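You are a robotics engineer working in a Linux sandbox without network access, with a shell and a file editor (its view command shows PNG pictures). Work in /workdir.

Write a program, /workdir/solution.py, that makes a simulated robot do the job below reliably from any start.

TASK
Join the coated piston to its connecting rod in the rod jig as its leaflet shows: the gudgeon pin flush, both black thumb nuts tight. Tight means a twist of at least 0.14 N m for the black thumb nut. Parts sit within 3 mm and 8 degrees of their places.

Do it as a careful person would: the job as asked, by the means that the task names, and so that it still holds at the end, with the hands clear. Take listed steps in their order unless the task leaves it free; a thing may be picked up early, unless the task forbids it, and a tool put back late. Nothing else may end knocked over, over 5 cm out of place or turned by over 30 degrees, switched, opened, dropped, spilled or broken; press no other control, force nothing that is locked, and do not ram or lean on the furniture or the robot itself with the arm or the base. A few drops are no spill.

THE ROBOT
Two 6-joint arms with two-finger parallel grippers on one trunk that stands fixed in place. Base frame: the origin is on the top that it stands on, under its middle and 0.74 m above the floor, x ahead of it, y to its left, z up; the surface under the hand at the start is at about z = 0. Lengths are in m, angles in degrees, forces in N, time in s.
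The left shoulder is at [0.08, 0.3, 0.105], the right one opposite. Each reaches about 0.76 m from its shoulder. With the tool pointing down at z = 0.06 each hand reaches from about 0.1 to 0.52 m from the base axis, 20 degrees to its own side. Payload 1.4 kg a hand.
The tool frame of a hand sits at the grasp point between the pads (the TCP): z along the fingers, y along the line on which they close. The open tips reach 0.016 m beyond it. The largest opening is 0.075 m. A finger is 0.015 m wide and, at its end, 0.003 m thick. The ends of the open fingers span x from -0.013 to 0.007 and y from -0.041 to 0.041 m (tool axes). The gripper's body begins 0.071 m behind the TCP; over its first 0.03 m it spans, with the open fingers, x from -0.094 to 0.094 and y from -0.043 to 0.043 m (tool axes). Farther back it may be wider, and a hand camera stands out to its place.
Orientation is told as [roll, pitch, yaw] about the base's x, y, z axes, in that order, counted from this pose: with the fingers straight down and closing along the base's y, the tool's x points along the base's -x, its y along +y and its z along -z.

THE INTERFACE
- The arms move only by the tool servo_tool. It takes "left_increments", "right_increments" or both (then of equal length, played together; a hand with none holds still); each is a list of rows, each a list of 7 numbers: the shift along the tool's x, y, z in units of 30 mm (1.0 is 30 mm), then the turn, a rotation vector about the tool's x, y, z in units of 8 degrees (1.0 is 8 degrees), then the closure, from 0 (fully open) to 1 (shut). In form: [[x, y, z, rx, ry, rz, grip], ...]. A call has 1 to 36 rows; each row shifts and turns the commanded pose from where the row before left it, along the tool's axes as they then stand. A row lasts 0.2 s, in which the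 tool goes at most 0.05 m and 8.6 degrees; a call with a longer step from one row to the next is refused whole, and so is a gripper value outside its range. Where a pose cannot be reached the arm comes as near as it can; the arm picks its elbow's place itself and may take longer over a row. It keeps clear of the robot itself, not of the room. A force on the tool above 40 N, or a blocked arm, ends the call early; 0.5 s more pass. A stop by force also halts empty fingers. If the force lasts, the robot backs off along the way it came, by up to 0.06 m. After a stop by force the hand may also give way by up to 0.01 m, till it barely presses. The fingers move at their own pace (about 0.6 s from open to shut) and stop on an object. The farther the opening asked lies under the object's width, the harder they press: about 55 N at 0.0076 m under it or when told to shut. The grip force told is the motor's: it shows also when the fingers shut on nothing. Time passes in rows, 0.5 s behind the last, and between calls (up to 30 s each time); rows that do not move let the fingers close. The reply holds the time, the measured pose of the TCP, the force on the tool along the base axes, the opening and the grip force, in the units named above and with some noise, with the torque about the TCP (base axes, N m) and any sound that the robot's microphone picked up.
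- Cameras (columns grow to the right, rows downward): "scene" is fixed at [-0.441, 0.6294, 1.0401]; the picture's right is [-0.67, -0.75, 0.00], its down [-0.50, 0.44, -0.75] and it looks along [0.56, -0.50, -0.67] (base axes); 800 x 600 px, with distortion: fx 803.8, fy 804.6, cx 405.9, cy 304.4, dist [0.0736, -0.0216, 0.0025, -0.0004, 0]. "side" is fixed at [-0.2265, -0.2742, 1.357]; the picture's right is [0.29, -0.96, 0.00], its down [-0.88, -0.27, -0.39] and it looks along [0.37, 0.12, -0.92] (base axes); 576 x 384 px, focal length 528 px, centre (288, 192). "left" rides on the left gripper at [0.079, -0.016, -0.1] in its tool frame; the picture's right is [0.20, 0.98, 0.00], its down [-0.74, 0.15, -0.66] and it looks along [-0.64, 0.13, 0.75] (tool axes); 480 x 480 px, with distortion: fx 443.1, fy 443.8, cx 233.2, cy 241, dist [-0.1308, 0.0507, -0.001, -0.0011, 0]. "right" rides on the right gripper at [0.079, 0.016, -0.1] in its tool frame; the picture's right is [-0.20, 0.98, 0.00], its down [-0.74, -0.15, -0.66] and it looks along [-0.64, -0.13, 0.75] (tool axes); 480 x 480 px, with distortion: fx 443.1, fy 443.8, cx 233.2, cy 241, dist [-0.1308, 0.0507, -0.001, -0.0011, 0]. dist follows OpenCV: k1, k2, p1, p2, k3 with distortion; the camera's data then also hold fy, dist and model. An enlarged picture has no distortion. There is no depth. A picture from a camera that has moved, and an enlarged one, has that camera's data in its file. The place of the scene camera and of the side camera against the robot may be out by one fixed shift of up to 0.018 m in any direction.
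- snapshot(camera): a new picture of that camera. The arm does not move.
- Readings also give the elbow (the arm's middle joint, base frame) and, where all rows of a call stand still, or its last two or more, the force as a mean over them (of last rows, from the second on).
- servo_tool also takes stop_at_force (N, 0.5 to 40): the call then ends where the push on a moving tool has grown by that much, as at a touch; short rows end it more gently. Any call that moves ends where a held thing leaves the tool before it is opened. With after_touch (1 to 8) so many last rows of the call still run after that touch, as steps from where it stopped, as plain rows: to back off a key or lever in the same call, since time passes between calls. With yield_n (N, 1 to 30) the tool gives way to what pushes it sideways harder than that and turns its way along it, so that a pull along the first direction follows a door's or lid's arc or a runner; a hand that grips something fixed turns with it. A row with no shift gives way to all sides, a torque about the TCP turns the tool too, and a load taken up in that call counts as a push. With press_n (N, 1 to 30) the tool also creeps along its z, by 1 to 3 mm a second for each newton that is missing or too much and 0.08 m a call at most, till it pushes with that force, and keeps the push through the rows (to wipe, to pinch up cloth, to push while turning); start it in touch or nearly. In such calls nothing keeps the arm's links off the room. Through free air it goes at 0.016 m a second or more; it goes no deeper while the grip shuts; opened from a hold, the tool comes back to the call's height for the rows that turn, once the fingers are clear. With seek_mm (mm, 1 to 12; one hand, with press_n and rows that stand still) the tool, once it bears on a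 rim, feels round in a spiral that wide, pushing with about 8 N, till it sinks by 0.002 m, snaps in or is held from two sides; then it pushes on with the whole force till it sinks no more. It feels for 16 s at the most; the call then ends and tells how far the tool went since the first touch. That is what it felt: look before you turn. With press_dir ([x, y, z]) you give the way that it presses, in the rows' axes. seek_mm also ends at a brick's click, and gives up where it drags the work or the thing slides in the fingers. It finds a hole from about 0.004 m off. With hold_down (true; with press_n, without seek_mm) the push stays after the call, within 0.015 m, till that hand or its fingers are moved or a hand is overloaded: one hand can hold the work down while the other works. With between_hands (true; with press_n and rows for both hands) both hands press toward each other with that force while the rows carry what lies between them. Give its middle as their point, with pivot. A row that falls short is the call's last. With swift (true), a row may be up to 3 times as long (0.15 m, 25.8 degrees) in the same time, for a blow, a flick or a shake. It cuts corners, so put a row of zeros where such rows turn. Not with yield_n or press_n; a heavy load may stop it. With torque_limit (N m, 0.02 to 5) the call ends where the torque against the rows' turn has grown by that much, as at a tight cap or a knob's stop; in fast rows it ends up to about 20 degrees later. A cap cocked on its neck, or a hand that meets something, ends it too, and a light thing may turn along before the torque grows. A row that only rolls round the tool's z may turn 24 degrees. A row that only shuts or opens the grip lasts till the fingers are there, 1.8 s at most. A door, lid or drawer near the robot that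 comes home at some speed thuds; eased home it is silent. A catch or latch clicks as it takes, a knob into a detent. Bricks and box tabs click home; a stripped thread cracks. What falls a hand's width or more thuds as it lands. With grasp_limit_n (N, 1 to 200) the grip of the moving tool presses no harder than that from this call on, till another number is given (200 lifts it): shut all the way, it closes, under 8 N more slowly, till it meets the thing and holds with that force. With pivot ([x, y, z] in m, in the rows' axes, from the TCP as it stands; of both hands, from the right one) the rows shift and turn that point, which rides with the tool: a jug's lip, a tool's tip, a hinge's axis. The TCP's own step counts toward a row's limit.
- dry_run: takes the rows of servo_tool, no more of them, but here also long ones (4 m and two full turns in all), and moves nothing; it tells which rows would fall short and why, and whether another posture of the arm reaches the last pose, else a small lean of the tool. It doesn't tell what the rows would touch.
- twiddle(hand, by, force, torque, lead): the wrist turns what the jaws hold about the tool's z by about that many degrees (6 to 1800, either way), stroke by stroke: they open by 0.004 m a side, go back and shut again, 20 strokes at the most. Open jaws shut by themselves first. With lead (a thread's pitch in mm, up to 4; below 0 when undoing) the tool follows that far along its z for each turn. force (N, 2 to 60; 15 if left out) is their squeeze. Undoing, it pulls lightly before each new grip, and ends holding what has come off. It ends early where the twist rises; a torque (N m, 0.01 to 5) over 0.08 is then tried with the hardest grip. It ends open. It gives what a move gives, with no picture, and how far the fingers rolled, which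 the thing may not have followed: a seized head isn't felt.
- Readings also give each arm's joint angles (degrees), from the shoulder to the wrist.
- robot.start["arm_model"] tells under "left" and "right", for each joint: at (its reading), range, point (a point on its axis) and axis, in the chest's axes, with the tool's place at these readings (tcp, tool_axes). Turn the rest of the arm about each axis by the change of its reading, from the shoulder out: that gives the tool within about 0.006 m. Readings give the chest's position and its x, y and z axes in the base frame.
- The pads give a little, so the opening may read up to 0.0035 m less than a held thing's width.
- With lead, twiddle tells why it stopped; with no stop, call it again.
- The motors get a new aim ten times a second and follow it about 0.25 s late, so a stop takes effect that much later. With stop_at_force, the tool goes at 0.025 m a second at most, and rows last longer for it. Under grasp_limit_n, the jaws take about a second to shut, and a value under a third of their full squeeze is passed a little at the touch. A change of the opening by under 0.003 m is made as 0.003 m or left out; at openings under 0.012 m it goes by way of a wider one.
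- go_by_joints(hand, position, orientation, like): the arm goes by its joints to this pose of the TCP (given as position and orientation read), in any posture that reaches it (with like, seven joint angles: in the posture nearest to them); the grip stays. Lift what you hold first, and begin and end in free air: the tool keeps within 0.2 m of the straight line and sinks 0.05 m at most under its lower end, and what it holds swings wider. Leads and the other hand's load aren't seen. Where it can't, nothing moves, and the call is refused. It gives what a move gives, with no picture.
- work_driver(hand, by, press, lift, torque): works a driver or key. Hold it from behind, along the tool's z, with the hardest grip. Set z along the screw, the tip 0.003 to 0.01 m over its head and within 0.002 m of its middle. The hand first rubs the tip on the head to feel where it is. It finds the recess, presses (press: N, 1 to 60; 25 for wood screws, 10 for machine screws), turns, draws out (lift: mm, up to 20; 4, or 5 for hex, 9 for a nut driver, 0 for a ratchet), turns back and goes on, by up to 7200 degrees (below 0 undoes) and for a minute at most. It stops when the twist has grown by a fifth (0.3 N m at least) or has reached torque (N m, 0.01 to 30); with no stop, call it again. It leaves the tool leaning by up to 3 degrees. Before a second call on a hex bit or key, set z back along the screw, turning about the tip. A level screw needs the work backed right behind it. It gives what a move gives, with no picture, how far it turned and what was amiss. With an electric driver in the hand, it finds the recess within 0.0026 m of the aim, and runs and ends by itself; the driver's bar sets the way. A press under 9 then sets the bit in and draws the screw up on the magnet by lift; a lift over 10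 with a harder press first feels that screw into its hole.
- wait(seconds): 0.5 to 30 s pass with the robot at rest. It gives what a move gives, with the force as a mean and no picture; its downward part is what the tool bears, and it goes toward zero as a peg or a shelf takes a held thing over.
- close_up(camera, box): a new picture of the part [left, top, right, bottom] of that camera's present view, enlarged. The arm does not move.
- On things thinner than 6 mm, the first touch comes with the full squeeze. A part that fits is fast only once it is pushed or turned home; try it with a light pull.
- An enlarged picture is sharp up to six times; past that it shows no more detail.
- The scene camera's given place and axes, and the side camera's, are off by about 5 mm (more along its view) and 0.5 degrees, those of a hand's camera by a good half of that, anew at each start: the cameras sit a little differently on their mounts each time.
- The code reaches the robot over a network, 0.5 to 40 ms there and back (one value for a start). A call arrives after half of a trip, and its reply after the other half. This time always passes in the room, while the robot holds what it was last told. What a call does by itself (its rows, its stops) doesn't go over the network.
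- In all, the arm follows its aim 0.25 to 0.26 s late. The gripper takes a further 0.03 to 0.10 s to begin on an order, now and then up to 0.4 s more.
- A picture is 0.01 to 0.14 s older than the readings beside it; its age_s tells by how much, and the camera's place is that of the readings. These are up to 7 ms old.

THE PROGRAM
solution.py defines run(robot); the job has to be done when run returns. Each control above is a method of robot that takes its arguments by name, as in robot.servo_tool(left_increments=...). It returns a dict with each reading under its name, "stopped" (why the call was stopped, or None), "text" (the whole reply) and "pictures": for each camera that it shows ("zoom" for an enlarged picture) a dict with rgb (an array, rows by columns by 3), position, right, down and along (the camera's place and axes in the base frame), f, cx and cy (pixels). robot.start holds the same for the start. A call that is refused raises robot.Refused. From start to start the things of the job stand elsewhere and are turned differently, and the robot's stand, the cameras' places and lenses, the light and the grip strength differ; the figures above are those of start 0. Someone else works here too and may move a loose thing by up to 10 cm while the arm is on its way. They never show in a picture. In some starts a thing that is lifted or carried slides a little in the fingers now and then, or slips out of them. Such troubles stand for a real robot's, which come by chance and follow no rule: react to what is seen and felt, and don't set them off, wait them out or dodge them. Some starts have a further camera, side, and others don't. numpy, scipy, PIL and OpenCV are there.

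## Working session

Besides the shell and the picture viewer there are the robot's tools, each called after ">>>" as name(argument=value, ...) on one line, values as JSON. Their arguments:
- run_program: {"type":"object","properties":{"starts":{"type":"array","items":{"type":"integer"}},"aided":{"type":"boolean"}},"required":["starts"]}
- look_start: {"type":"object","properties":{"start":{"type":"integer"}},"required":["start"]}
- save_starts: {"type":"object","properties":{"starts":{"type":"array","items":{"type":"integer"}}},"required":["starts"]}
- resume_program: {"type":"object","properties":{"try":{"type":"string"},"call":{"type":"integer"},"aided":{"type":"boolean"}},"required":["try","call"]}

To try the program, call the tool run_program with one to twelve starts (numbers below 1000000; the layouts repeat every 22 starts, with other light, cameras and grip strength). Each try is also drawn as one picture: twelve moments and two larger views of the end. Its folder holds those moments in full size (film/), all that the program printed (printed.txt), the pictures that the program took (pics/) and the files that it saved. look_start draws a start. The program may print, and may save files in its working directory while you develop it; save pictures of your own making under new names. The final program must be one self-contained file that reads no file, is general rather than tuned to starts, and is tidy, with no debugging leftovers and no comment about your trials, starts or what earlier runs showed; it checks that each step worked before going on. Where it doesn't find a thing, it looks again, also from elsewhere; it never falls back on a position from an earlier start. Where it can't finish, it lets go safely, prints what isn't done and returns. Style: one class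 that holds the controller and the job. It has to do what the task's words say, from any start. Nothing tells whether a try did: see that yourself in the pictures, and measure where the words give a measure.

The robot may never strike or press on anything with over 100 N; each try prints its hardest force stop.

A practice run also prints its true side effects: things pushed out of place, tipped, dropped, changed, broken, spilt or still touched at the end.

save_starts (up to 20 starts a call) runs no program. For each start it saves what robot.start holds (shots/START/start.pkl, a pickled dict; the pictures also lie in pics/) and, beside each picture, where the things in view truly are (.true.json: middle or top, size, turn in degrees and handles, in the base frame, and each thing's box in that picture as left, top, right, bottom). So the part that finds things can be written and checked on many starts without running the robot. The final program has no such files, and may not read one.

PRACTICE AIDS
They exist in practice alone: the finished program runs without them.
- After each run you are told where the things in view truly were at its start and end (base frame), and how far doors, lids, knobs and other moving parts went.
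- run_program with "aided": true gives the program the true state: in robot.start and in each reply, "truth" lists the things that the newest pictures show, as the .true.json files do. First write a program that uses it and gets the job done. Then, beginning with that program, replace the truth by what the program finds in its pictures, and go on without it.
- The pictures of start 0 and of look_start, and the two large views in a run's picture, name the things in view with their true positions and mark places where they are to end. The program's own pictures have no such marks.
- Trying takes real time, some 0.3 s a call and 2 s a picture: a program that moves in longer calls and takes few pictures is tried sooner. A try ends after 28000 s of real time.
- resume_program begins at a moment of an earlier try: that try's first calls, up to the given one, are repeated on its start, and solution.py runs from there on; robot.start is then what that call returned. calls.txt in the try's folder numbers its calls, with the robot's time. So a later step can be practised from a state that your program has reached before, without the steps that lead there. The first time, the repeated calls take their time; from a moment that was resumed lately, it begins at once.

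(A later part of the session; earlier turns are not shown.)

View /workdir/view/m.png

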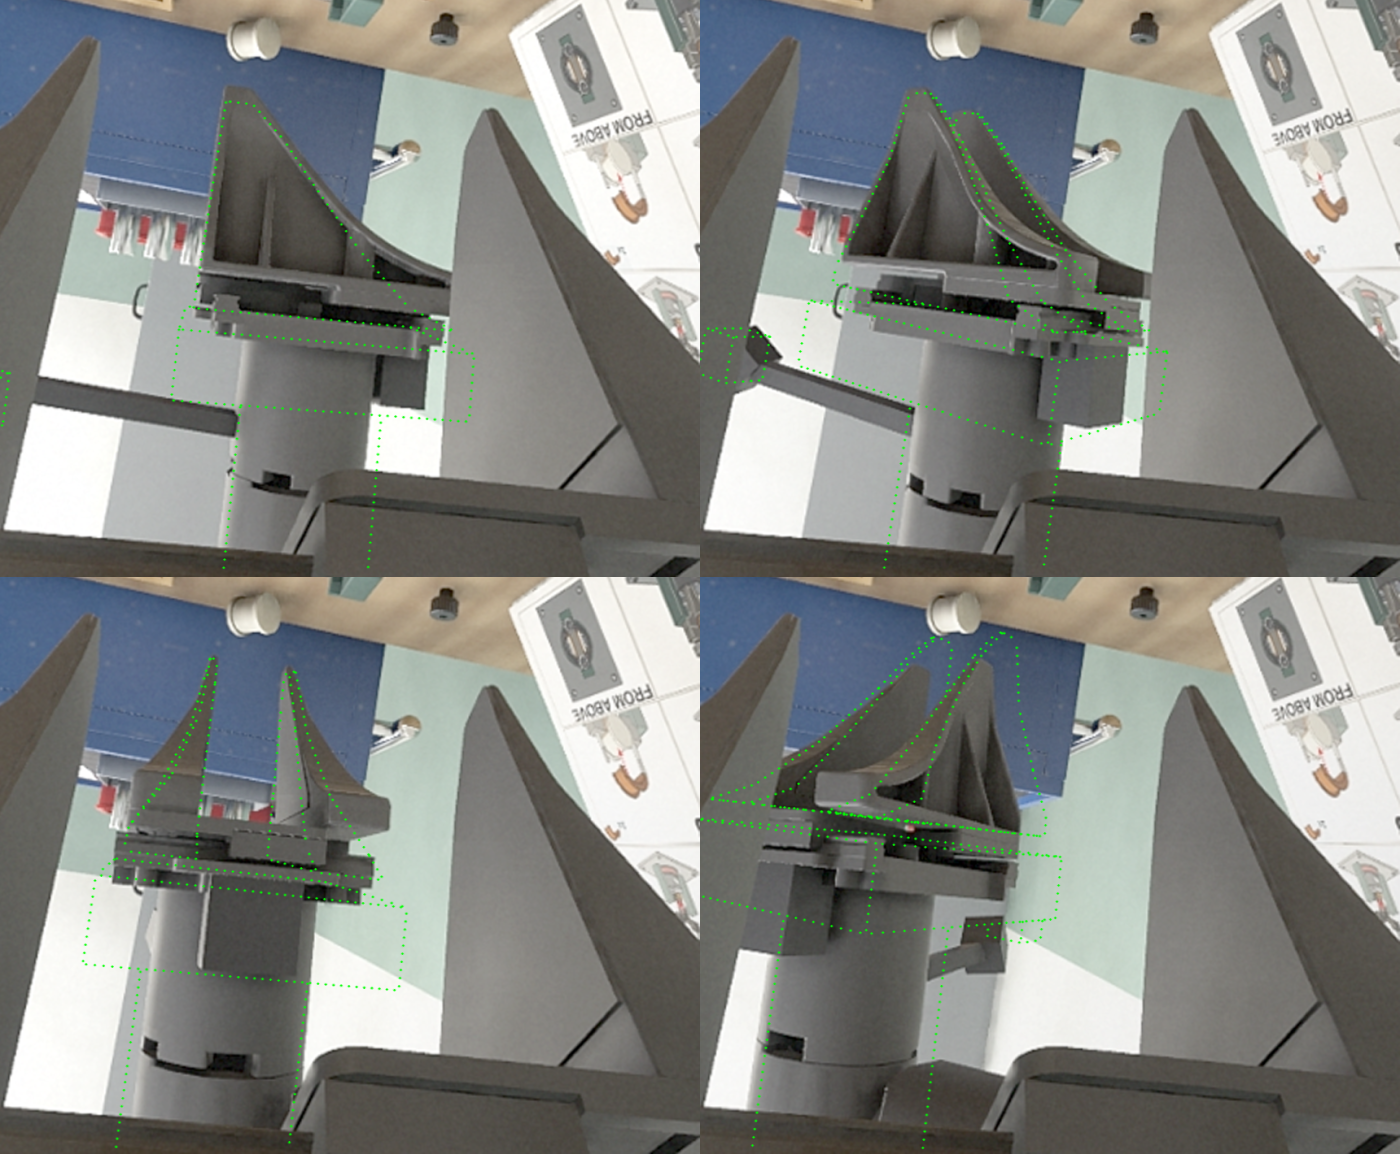

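```bash
cd /workdir; ls; wc -l src/*.py *.py
```

```text
__pycache__
camu.py
dev0.py
dv.py
finger.pkl
jig.pkl
kin.py
mont.py
parts.pkl
parts_p.py
pics
plot.py
runs
shots
showp.py
solution.py
src
start0
t1.py
t2.py
t3.py
t4.py
t5.py
view
  157 src/a_geom.py
   22 src/b_models.py
  208 src/c_vision.py
   24 camu.py
   81 dev0.py
   69 dv.py
   41 kin.py
   12 mont.py
   38 parts_p.py
    9 plot.py
   13 showp.py
   27 solution.py
   29 t1.py
   18 t2.py
   21 t3.py
   24 t4.py
   24 t5.py
  817 total
```

```bash
cd /workdir; cat src/a_geom.py src/b_models.py src/c_vision.py
```

```text
from itertools import product
from types import SimpleNamespace as Record

import cv2
import numpy as np
from scipy.spatial import ConvexHull, cKDTree
from scipy.spatial.transform import Rotation

MM = 1e-3
DEG = np.pi / 180
EX, EY, EZ = np.eye(3)
DOWN = np.diag([-1.0, 1.0, -1.0])


# ---------------------------------------------------------------- poses

def rotation(vector):
    return cv2.Rodrigues(np.asarray(vector, float))[0]


def rotation_vector(matrix):
    return Rotation.from_matrix(matrix[:3, :3]).as_rotvec()


def frame(position=(0, 0, 0), axes=None):
    pose = np.eye(4)
    pose[:3, 3] = position
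    if axes is not None:
        pose[:3, :3] = axes
    return pose


def turned(axis, degrees):
    return frame(axes=rotation(np.asarray(axis) * degrees * DEG))


def inverse(pose):
    return np.linalg.inv(pose)


def carry(pose, points):
    return np.asarray(points) @ pose[:3, :3].T + pose[:3, 3]


def twist_pose(twist):
    return frame(twist[:3], rotation(twist[3:]))


def pose_twist(pose):
    return np.r_[pose[:3, 3], rotation_vector(pose)]


def unit(vectors):
    return vectors / (np.linalg.norm(vectors, axis=-1, keepdims=True) + 1e-15)


def angle_between(a, b):
    return np.degrees(np.arccos(np.clip(unit(a) @ unit(b), -1, 1)))


# ---------------------------------------------------------------- meshes (dimensions in mm)

def triangulate(polygon):
    """Cuts a simple polygon into triangles, ear by ear."""
    def area(a, b, c):
        return (b[0] - a[0]) * (c[1] - a[1]) - (b[1] - a[1]) * (c[0] - a[0])

    left, triangles = list(range(len(polygon))), []
    sign = np.sign(sum(area(polygon[0], polygon[i - 1], polygon[i]) for i in left))
    while len(left) > 2:
        for i in range(len(left)):
            corner = [left[i - 2], left[i - 1], left[i]]
            a, b, c = (polygon[k] for k in corner)
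            others = (polygon[k] for k in left if k not in corner)
            if sign * area(a, b, c) > 1e-9 and not any(
                    min(sign * area(a, b, p), sign * area(b, c, p), sign * area(c, a, p)) > -1e-9 for p in others):
                break
        triangles.append(corner)
        left.remove(corner[1])
    return triangles


def sweep(sections, outline=None):
    """A solid through a row of cross-sections: capped if their outline is given, else a ring."""
    m, n = sections.shape[:2]
    faces = []
    for i, j in product(range(m if outline is None else m - 1), range(n)):
        a, b, c, d = i * n + j, i * n + (j + 1) % n, (i + 1) % m * n + (j + 1) % n, (i + 1) % m * n + j
        faces += [[a, b, c], [a, c, d]]
    if outline is not None:
        for a, b, c in triangulate(outline):
            faces += [[c, b, a], [k + (m - 1) * n for k in (a, b, c)]]
    return sections.reshape(-1, 3) * MM, np.array(faces)


def prism(outline, start, end, axis='y'):
    """Draws an outline along an axis; the outline is given in the two other coordinates."""
    sections = [np.insert(np.array(outline, float), 'xyz'.index(axis), at, axis=1) for at in (start, end)]
    return sweep(np.array(sections), outline)


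def block(x0, x1, y0, y1, z0, z1):
    return prism([(x0, z0), (x1, z0), (x1, z1), (x0, z1)], y0, y1)


def lathe(profile, axis='z', at=(0, 0, 0), arc=None, sides=32):
    """Turns a (radius, length) profile about an axis, all round or over an arc in degrees."""
    radius, length = np.array(profile, float).T
    angles = np.linspace(*arc, sides // 2 + 1) if arc else np.arange(sides) * 360 / sides
    sections = [np.insert(np.outer(radius, [np.cos(a), np.sin(a)]), 'xyz'.index(axis), length, axis=1)
                for a in angles * DEG]
    return sweep(np.array(sections) + at, profile if arc else None)


def tube(inner, outer, start, end, **where):
    return lathe([(inner, start), (outer, start), (outer, end), (inner, end)], **where)


def hull(points):
    points = np.array(points, float) * MM
    faces = ConvexHull(points).simplices
    a, b, c = points[faces].transpose(1, 0, 2)
    inward = np.sum(np.cross(b - a, c - a) * (a - points.mean(0)), axis=1) < 0
    faces[inward] = faces[inward, ::-1]
    return points, faces


def mesh(*solids):
    """Joins solids and lists the edges that can show in a picture: creases and possible outlines."""
    points, faces = np.zeros((0, 3)), np.zeros((0, 3), int)
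    for solid_points, solid_faces in solids:
        if np.linalg.det(solid_points[solid_faces]).sum() < 0:
            solid_faces = solid_faces[:, ::-1]
        points, faces = np.r_[points, solid_points], np.r_[faces, solid_faces + len(points)]
    a, b, c = points[faces].transpose(1, 0, 2)
    normals = np.cross(b - a, c - a)
    areas = np.linalg.norm(normals, axis=1) / 2
    faces, normals, areas = faces[areas > 1e-12], unit(normals[areas > 1e-12]), areas[areas > 1e-12]
    ends = np.sort(np.stack([faces, np.roll(faces, -1, axis=1)], axis=2).reshape(-1, 2), axis=1)
    order = np.lexsort(ends.T)
    shared = np.flatnonzero((ends[order[1:]] == ends[order[:-1]]).all(1))
    edges, sides = ends[order[shared]], np.c_[order[shared], order[shared + 1]] // 3
    bend = np.sum(normals[sides[:, 0]] * normals[sides[:, 1]], axis=1)
    keep = bend < np.cos(1 * DEG)
    low, high = points.min(0), points.max(0)
    return Record(points=points, faces=faces, normals=normals, areas=areas, edges=edges[keep], sides=sides[keep],
                  crease=bend[keep] < np.cos(32 * DEG), middle=(low + high) / 2,
                  radius=np.linalg.norm(points - (low + high) / 2, axis=1).max())


def surface_points(shape, spacing):
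    """Points spread over a mesh, about a spacing apart, with its corners."""
    rng = np.random.default_rng(0)
    count = int(6 * shape.areas.sum() / spacing ** 2)
    chosen = shape.faces[rng.choice(len(shape.faces), count, p=shape.areas / shape.areas.sum())]
    points = np.r_[shape.points, np.einsum('ij,ijk->ik', rng.dirichlet([1, 1, 1], count), shape.points[chosen])]
    return points[np.unique(np.round(points / spacing), axis=0, return_index=True)[1]]


# ---------------------------------------------------------------- the robot's hand (tool axes)

# z, back x, front x, inner y, outer y at the back, outer y at the front
FINGER = [(15.3, -6.4, 4.2, 0.0, 3.0, 3.0), (2.3, -20.1, 4.9, 0.5, 3.9, 4.9), (-12.9, -32.3, 5.6, 1.1, 5.5, 6.9),
          (-38.0, -52.5, 6.7, 2.0, 12.8, 16.0), (-56.8, -70.0, 7.6, 2.7, 23.8, 23.8),
          (-63.9, -88.0, 7.9, 2.9, 23.8, 23.8)]


def finger(side):
    sections = [[(back, side * inner, z), (front, side * inner, z), (front, side * front_y, z), (back, side * back_y, z)]
                for z, back, front, inner, back_y, front_y in FINGER]
    return mesh(sweep(np.array(sections), [(0, 0), (1, 0), (1, 1), (0, 1)]))


FINGERS = {side: finger(side) for side in (-1, 1)}
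PALM = mesh(block(-94, 11, -45, 45, -100, -65))


def hand_bodies(tool, opening):
    return [(FINGERS[side], tool @ frame((0, side * opening / 2, 0))) for side in (-1, 1)] + [(PALM, tool)]


# ---------------------------------------------------------------- pictures

EDGE_CONTRAST = 0.025
PIXEL_NOISE = 2.0


def make_view(picture):
    """A picture as a pinhole view: its colours, their log for edges, its lens and its camera's pose."""
    rgb = np.ascontiguousarray(picture['rgb'])
    focal = np.array([picture['f'], picture.get('fy', picture['f'])], float)
    centre = np.array([picture['cx'], picture['cy']], float) - 0.5
    if picture.get('dist') is not None:
        lens = np.array([[focal[0], 0, centre[0]], [0, focal[1], centre[1]], [0, 0, 1]])
        maps = cv2.initUndistortRectifyMap(lens, np.array(picture['dist'], float), None, lens, rgb.shape[1::-1],
                                           cv2.CV_32FC1)
        rgb = cv2.remap(rgb, *maps, cv2.INTER_CUBIC, borderMode=cv2.BORDER_REPLICATE)
    axes = Rotation.from_matrix(np.array([picture['right'], picture['down'], picture['along']], float).T)
    tones = cv2.GaussianBlur(np.log(rgb.astype(np.float32) + 25), (0, 0), 0.8)
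    return Record(rgb=rgb, tones=tones, focal=focal, centre=centre, size=np.array(rgb.shape[1::-1]),
                  pose=frame(picture['position'], axes.as_matrix()), screens=[], responses={})


def pixels(view, camera_points):
    return camera_points[..., :2] / np.maximum(camera_points[..., 2:], 1e-3) * view.focal + view.centre


def project(view, points):
    return pixels(view, carry(inverse(view.pose), points))


def ray_at_height(view, pixel, height):
    ray = view.pose[:3, :3] @ np.r_[(np.asarray(pixel) - view.centre) / view.focal, 1]
    return view.pose[:3, 3] + ray * (height - view.pose[2, 3]) / ray[2]


def front_triangles(view, bodies):
    """The triangles of (mesh, pose) bodies that face the camera, in its axes."""
    found = [np.zeros((0, 3, 3))]
    for shape, pose in bodies:
        local = inverse(view.pose) @ pose
        corners = carry(local, shape.points)[shape.faces]
        facing = np.sum(shape.normals @ local[:3, :3].T * corners[:, 0], axis=1) < 0
        found.append(corners[facing & (corners[:, :, 2].max(1) > 0.01)])
    return np.concatenate(found)


def hidden(view, camera_points, triangles, margin=0.5 * MM):
    """Tells for each point whether a triangle lies on its line of sight, more than a margin before it."""
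    if not len(camera_points):
        return np.zeros(0, bool)
    spots, corners = pixels(view, camera_points), pixels(view, triangles)
    triangles = triangles[(corners.max(1) >= spots.min(0)).all(1) & (corners.min(1) <= spots.max(0)).all(1)]
    triangles = triangles[np.abs(np.linalg.det(triangles)) > 1e-14]
    shrunk = camera_points - margin * unit(camera_points)
    a, b, c = (np.linalg.inv(triangles).transpose(2, 0, 1).astype(np.float32) @ shrunk.T.astype(np.float32))
    return ((a >= 0) & (b >= 0) & (c >= 0) & (a + b + c > 1)).any(0)


def edge_samples(view, shape, pose, spacing, triangles):
    """Points on the visible creases and outlines of a mesh (its own axes), with the edges' directions."""
    local = inverse(view.pose) @ pose
    points = carry(local, shape.points)
    facing = np.sum(shape.normals @ local[:3, :3].T * points[shape.faces[:, 0]], axis=1) < 0
    one, other = facing[shape.sides].T
    edges = shape.edges[((one != other) | (shape.crease & one)) & (points[shape.edges, 2].min(1) > 0.02)]
    ends = pixels(view, points[edges])
    reach = np.cumsum(np.r_[0, np.linalg.norm(ends[:, 1] - ends[:, 0], axis=1)])
    marks = np.arange(spacing / 2, reach[-1], spacing)
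    index = np.searchsorted(reach, marks) - 1
    share = ((marks - reach[index]) / (reach[index + 1] - reach[index]))[:, None]
    edges = edges[index]
    samples = shape.points[edges[:, 0]] * (1 - share) + shape.points[edges[:, 1]] * share
    seen = carry(local, samples)
    spots = pixels(view, seen)
    keep = ((spots > 3) & (spots < view.size - 4)).all(1)
    keep[keep] = ~hidden(view, seen[keep], triangles)
    edges = edges[keep]
    return Record(points=samples[keep], along=unit(shape.points[edges[:, 1]] - shape.points[edges[:, 0]]),
                  edges=edges, share=share[keep])


def visible_edges(view, bodies, screens, spacing):
    """Edge points and directions of some bodies in the room's axes; screens only hide them."""
    triangles = front_triangles(view, list(bodies) + list(screens) + view.screens)
    points, along = [], []
    for shape, pose in bodies:
        samples = edge_samples(view, shape, pose, spacing, triangles)
        points.append(carry(pose, samples.points))
        along.append(samples.along @ pose[:3, :3].T)
    return np.concatenate(points), np.concatenate(along)


def edge_pixels(view, points, along):
    spots = project(view, points)
    tangents = unit(project(view, points + 1e-4 * along) - spots)
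    return spots, tangents[:, ::-1] * [1, -1]


def edge_strength(across, along):
    """From 0 to 1: how clearly the tones change across a line and not along it."""
    power = np.maximum(across - 2 * along, 0)
    return power / (power + EDGE_CONTRAST ** 2)


def nearby_edges(view, spots, normals, reach):
    """Scans across each model edge; gives the offsets of the picture's edges there and their strengths."""
    steps = np.arange(-reach - 2, reach + 3, dtype=float)
    tangents = normals[:, ::-1] * [-1, 1]
    lines = []
    for side in (-1.5, 0, 1.5):
        where = (spots + side * tangents)[:, None] + steps[:, None] * normals[:, None]
        lines.append(cv2.remap(view.tones, where.astype(np.float32), None, cv2.INTER_LINEAR,
                               borderMode=cv2.BORDER_REPLICATE))
    mean = sum(lines) / 3
    across = np.sum((mean[:, 2:] - mean[:, :-2]) ** 2, axis=2) / 4
    along = np.sum((lines[2] - lines[0])[:, 1:-1] ** 2, axis=2) / 9
    slope = np.sqrt(across)
    before, here, after = slope[:, :-2], slope[:, 1:-1], slope[:, 2:]
    peak = (here >= before) & (here > after)
    offsets = steps[2:-2] + 0.5 * (after - before) / np.maximum(2 * here - before - after, 1e-6) * peak
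    return offsets, edge_strength(across, along)[:, 1:-1] * peak * (here / (here + 3 * EDGE_CONTRAST) + 1) / 2


def match_edges(offsets, strengths, moved, width):
    """Picks for each model edge the best edge of the picture near where it now lies."""
    closeness = strengths / (1 + ((offsets - moved[:, None]) / width) ** 2) ** 2
    best = np.argmax(closeness, axis=1)
    rows = np.arange(len(best))
    return offsets[rows, best] - moved, closeness[rows, best]


def edge_jacobian(view, pivot, points, normals):
    """How far edge points move across their edges, in pixels, for a twist in the pivot's axes."""
    seen = carry(inverse(view.pose), points)
    scaled = normals * view.focal / seen[:, 2:]
    pull = np.c_[scaled, -np.sum(scaled * seen[:, :2], axis=1) / seen[:, 2]] @ view.pose[:3, :3].T @ pivot[:3, :3]
    return np.c_[pull, np.cross(carry(inverse(pivot), points), pull)]


def fit(views, bodies, screens, pivot, spread, reaches=(12, 6, 3), start=np.eye(4), spacing=5):
    """Moves bodies as one till their edges lie on the pictures' edges.

    The spread tells how far they may be from where they are given, as a twist in the pivot's axes.
    The result holds the move, the share of the edges that were found and the twist's covariance."""
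    twist = pose_twist(inverse(pivot) @ start @ pivot)
    prior = np.diag(1 / np.square(spread)) if np.ndim(spread) == 1 else np.linalg.inv(spread)
    information, found = prior, np.zeros(0)
    for reach in reaches:
        move = pivot @ twist_pose(twist) @ inverse(pivot)
        scans = []
        for view in views:
            points, along = visible_edges(view, [(shape, move @ pose) for shape, pose in bodies], screens, spacing)
            if len(points):
                spots, normals = edge_pixels(view, points, along)
                scans.append((*nearby_edges(view, spots, normals, reach),
                              edge_jacobian(view, move @ pivot, points, normals)))
        if not scans:
            break
        offsets, strengths, jacobian = (np.concatenate(each) for each in zip(*scans))
        step = np.zeros(6)
        for width in np.geomspace(reach * 0.7, max(reach * 0.3, 1.2), 5):
            gaps, weights = match_edges(offsets, strengths, jacobian @ step, width)
            weighted = jacobian.T * weights / max(PIXEL_NOISE, width) ** 2
            information = weighted @ jacobian + prior
            step += np.linalg.solve(information, weighted @ gaps - prior @ (twist + step))
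        found = match_edges(offsets, strengths, jacobian @ step, 2.5)[1]
        twist = pose_twist(twist_pose(twist) @ twist_pose(step))
    return Record(move=pivot @ twist_pose(twist) @ inverse(pivot), twist=twist, count=len(found),
                  score=found.sum() / (len(found) + 5), covariance=np.linalg.inv(information))


def responses(view, shrink):
    """Edge strengths in eight directions, on a picture shrunk by a factor."""
    if shrink not in view.responses:
        tones = cv2.resize(view.tones, None, fx=1 / shrink, fy=1 / shrink, interpolation=cv2.INTER_AREA)
        dx, dy = (cv2.Sobel(tones, -1, *order, scale=1 / 8) for order in ((1, 0), (0, 1)))
        xx, xy, yy = (np.sum(each, axis=2) / shrink for each in (dx * dx, dx * dy, dy * dy))
        maps = []
        for angle in np.arange(8) * np.pi / 8:
            across = xx * np.cos(angle) ** 2 + xy * np.sin(2 * angle) + yy * np.sin(angle) ** 2
            strength = edge_strength(across, xx + yy - across).astype(np.float32)
            maps.append(cv2.GaussianBlur(strength, (0, 0), 0.7))
        view.responses[shrink] = maps
    return view.responses[shrink]


def best_shift(view, bodies, screens, reach, shrink=2):
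    """Slides the bodies' edges over the picture; gives the best shift in pixels and its score."""
    points, along = visible_edges(view, bodies, screens, 3 * shrink)
    if len(points) < 8:
        return np.zeros(2), 0.0
    spots, normals = edge_pixels(view, points, along)
    reach = int(reach / shrink) + 1
    maps = [np.pad(each, reach + 1) for each in responses(view, shrink)]
    directions = np.round(np.arctan2(normals[:, 1], normals[:, 0]) * 8 / np.pi).astype(int) % 8
    total = np.zeros((2 * reach + 1, 2 * reach + 1), np.float32)
    for (u, v), direction in zip(np.round((spots + 0.5) / shrink + 0.5).astype(int), directions):
        total += maps[direction][v:v + 2 * reach + 1, u:u + 2 * reach + 1]
    v, u = np.unravel_index(np.argmax(total), total.shape)
    return (np.array([u, v]) - reach) * shrink, total[v, u] / (len(points) + 5)


def sideways(view, point, shift):
    """The move square to the line of sight that shifts a point by so many pixels."""
    depth = carry(inverse(view.pose), point)[2]
    return frame(view.pose[:3, :2] @ (shift / view.focal * depth))
```

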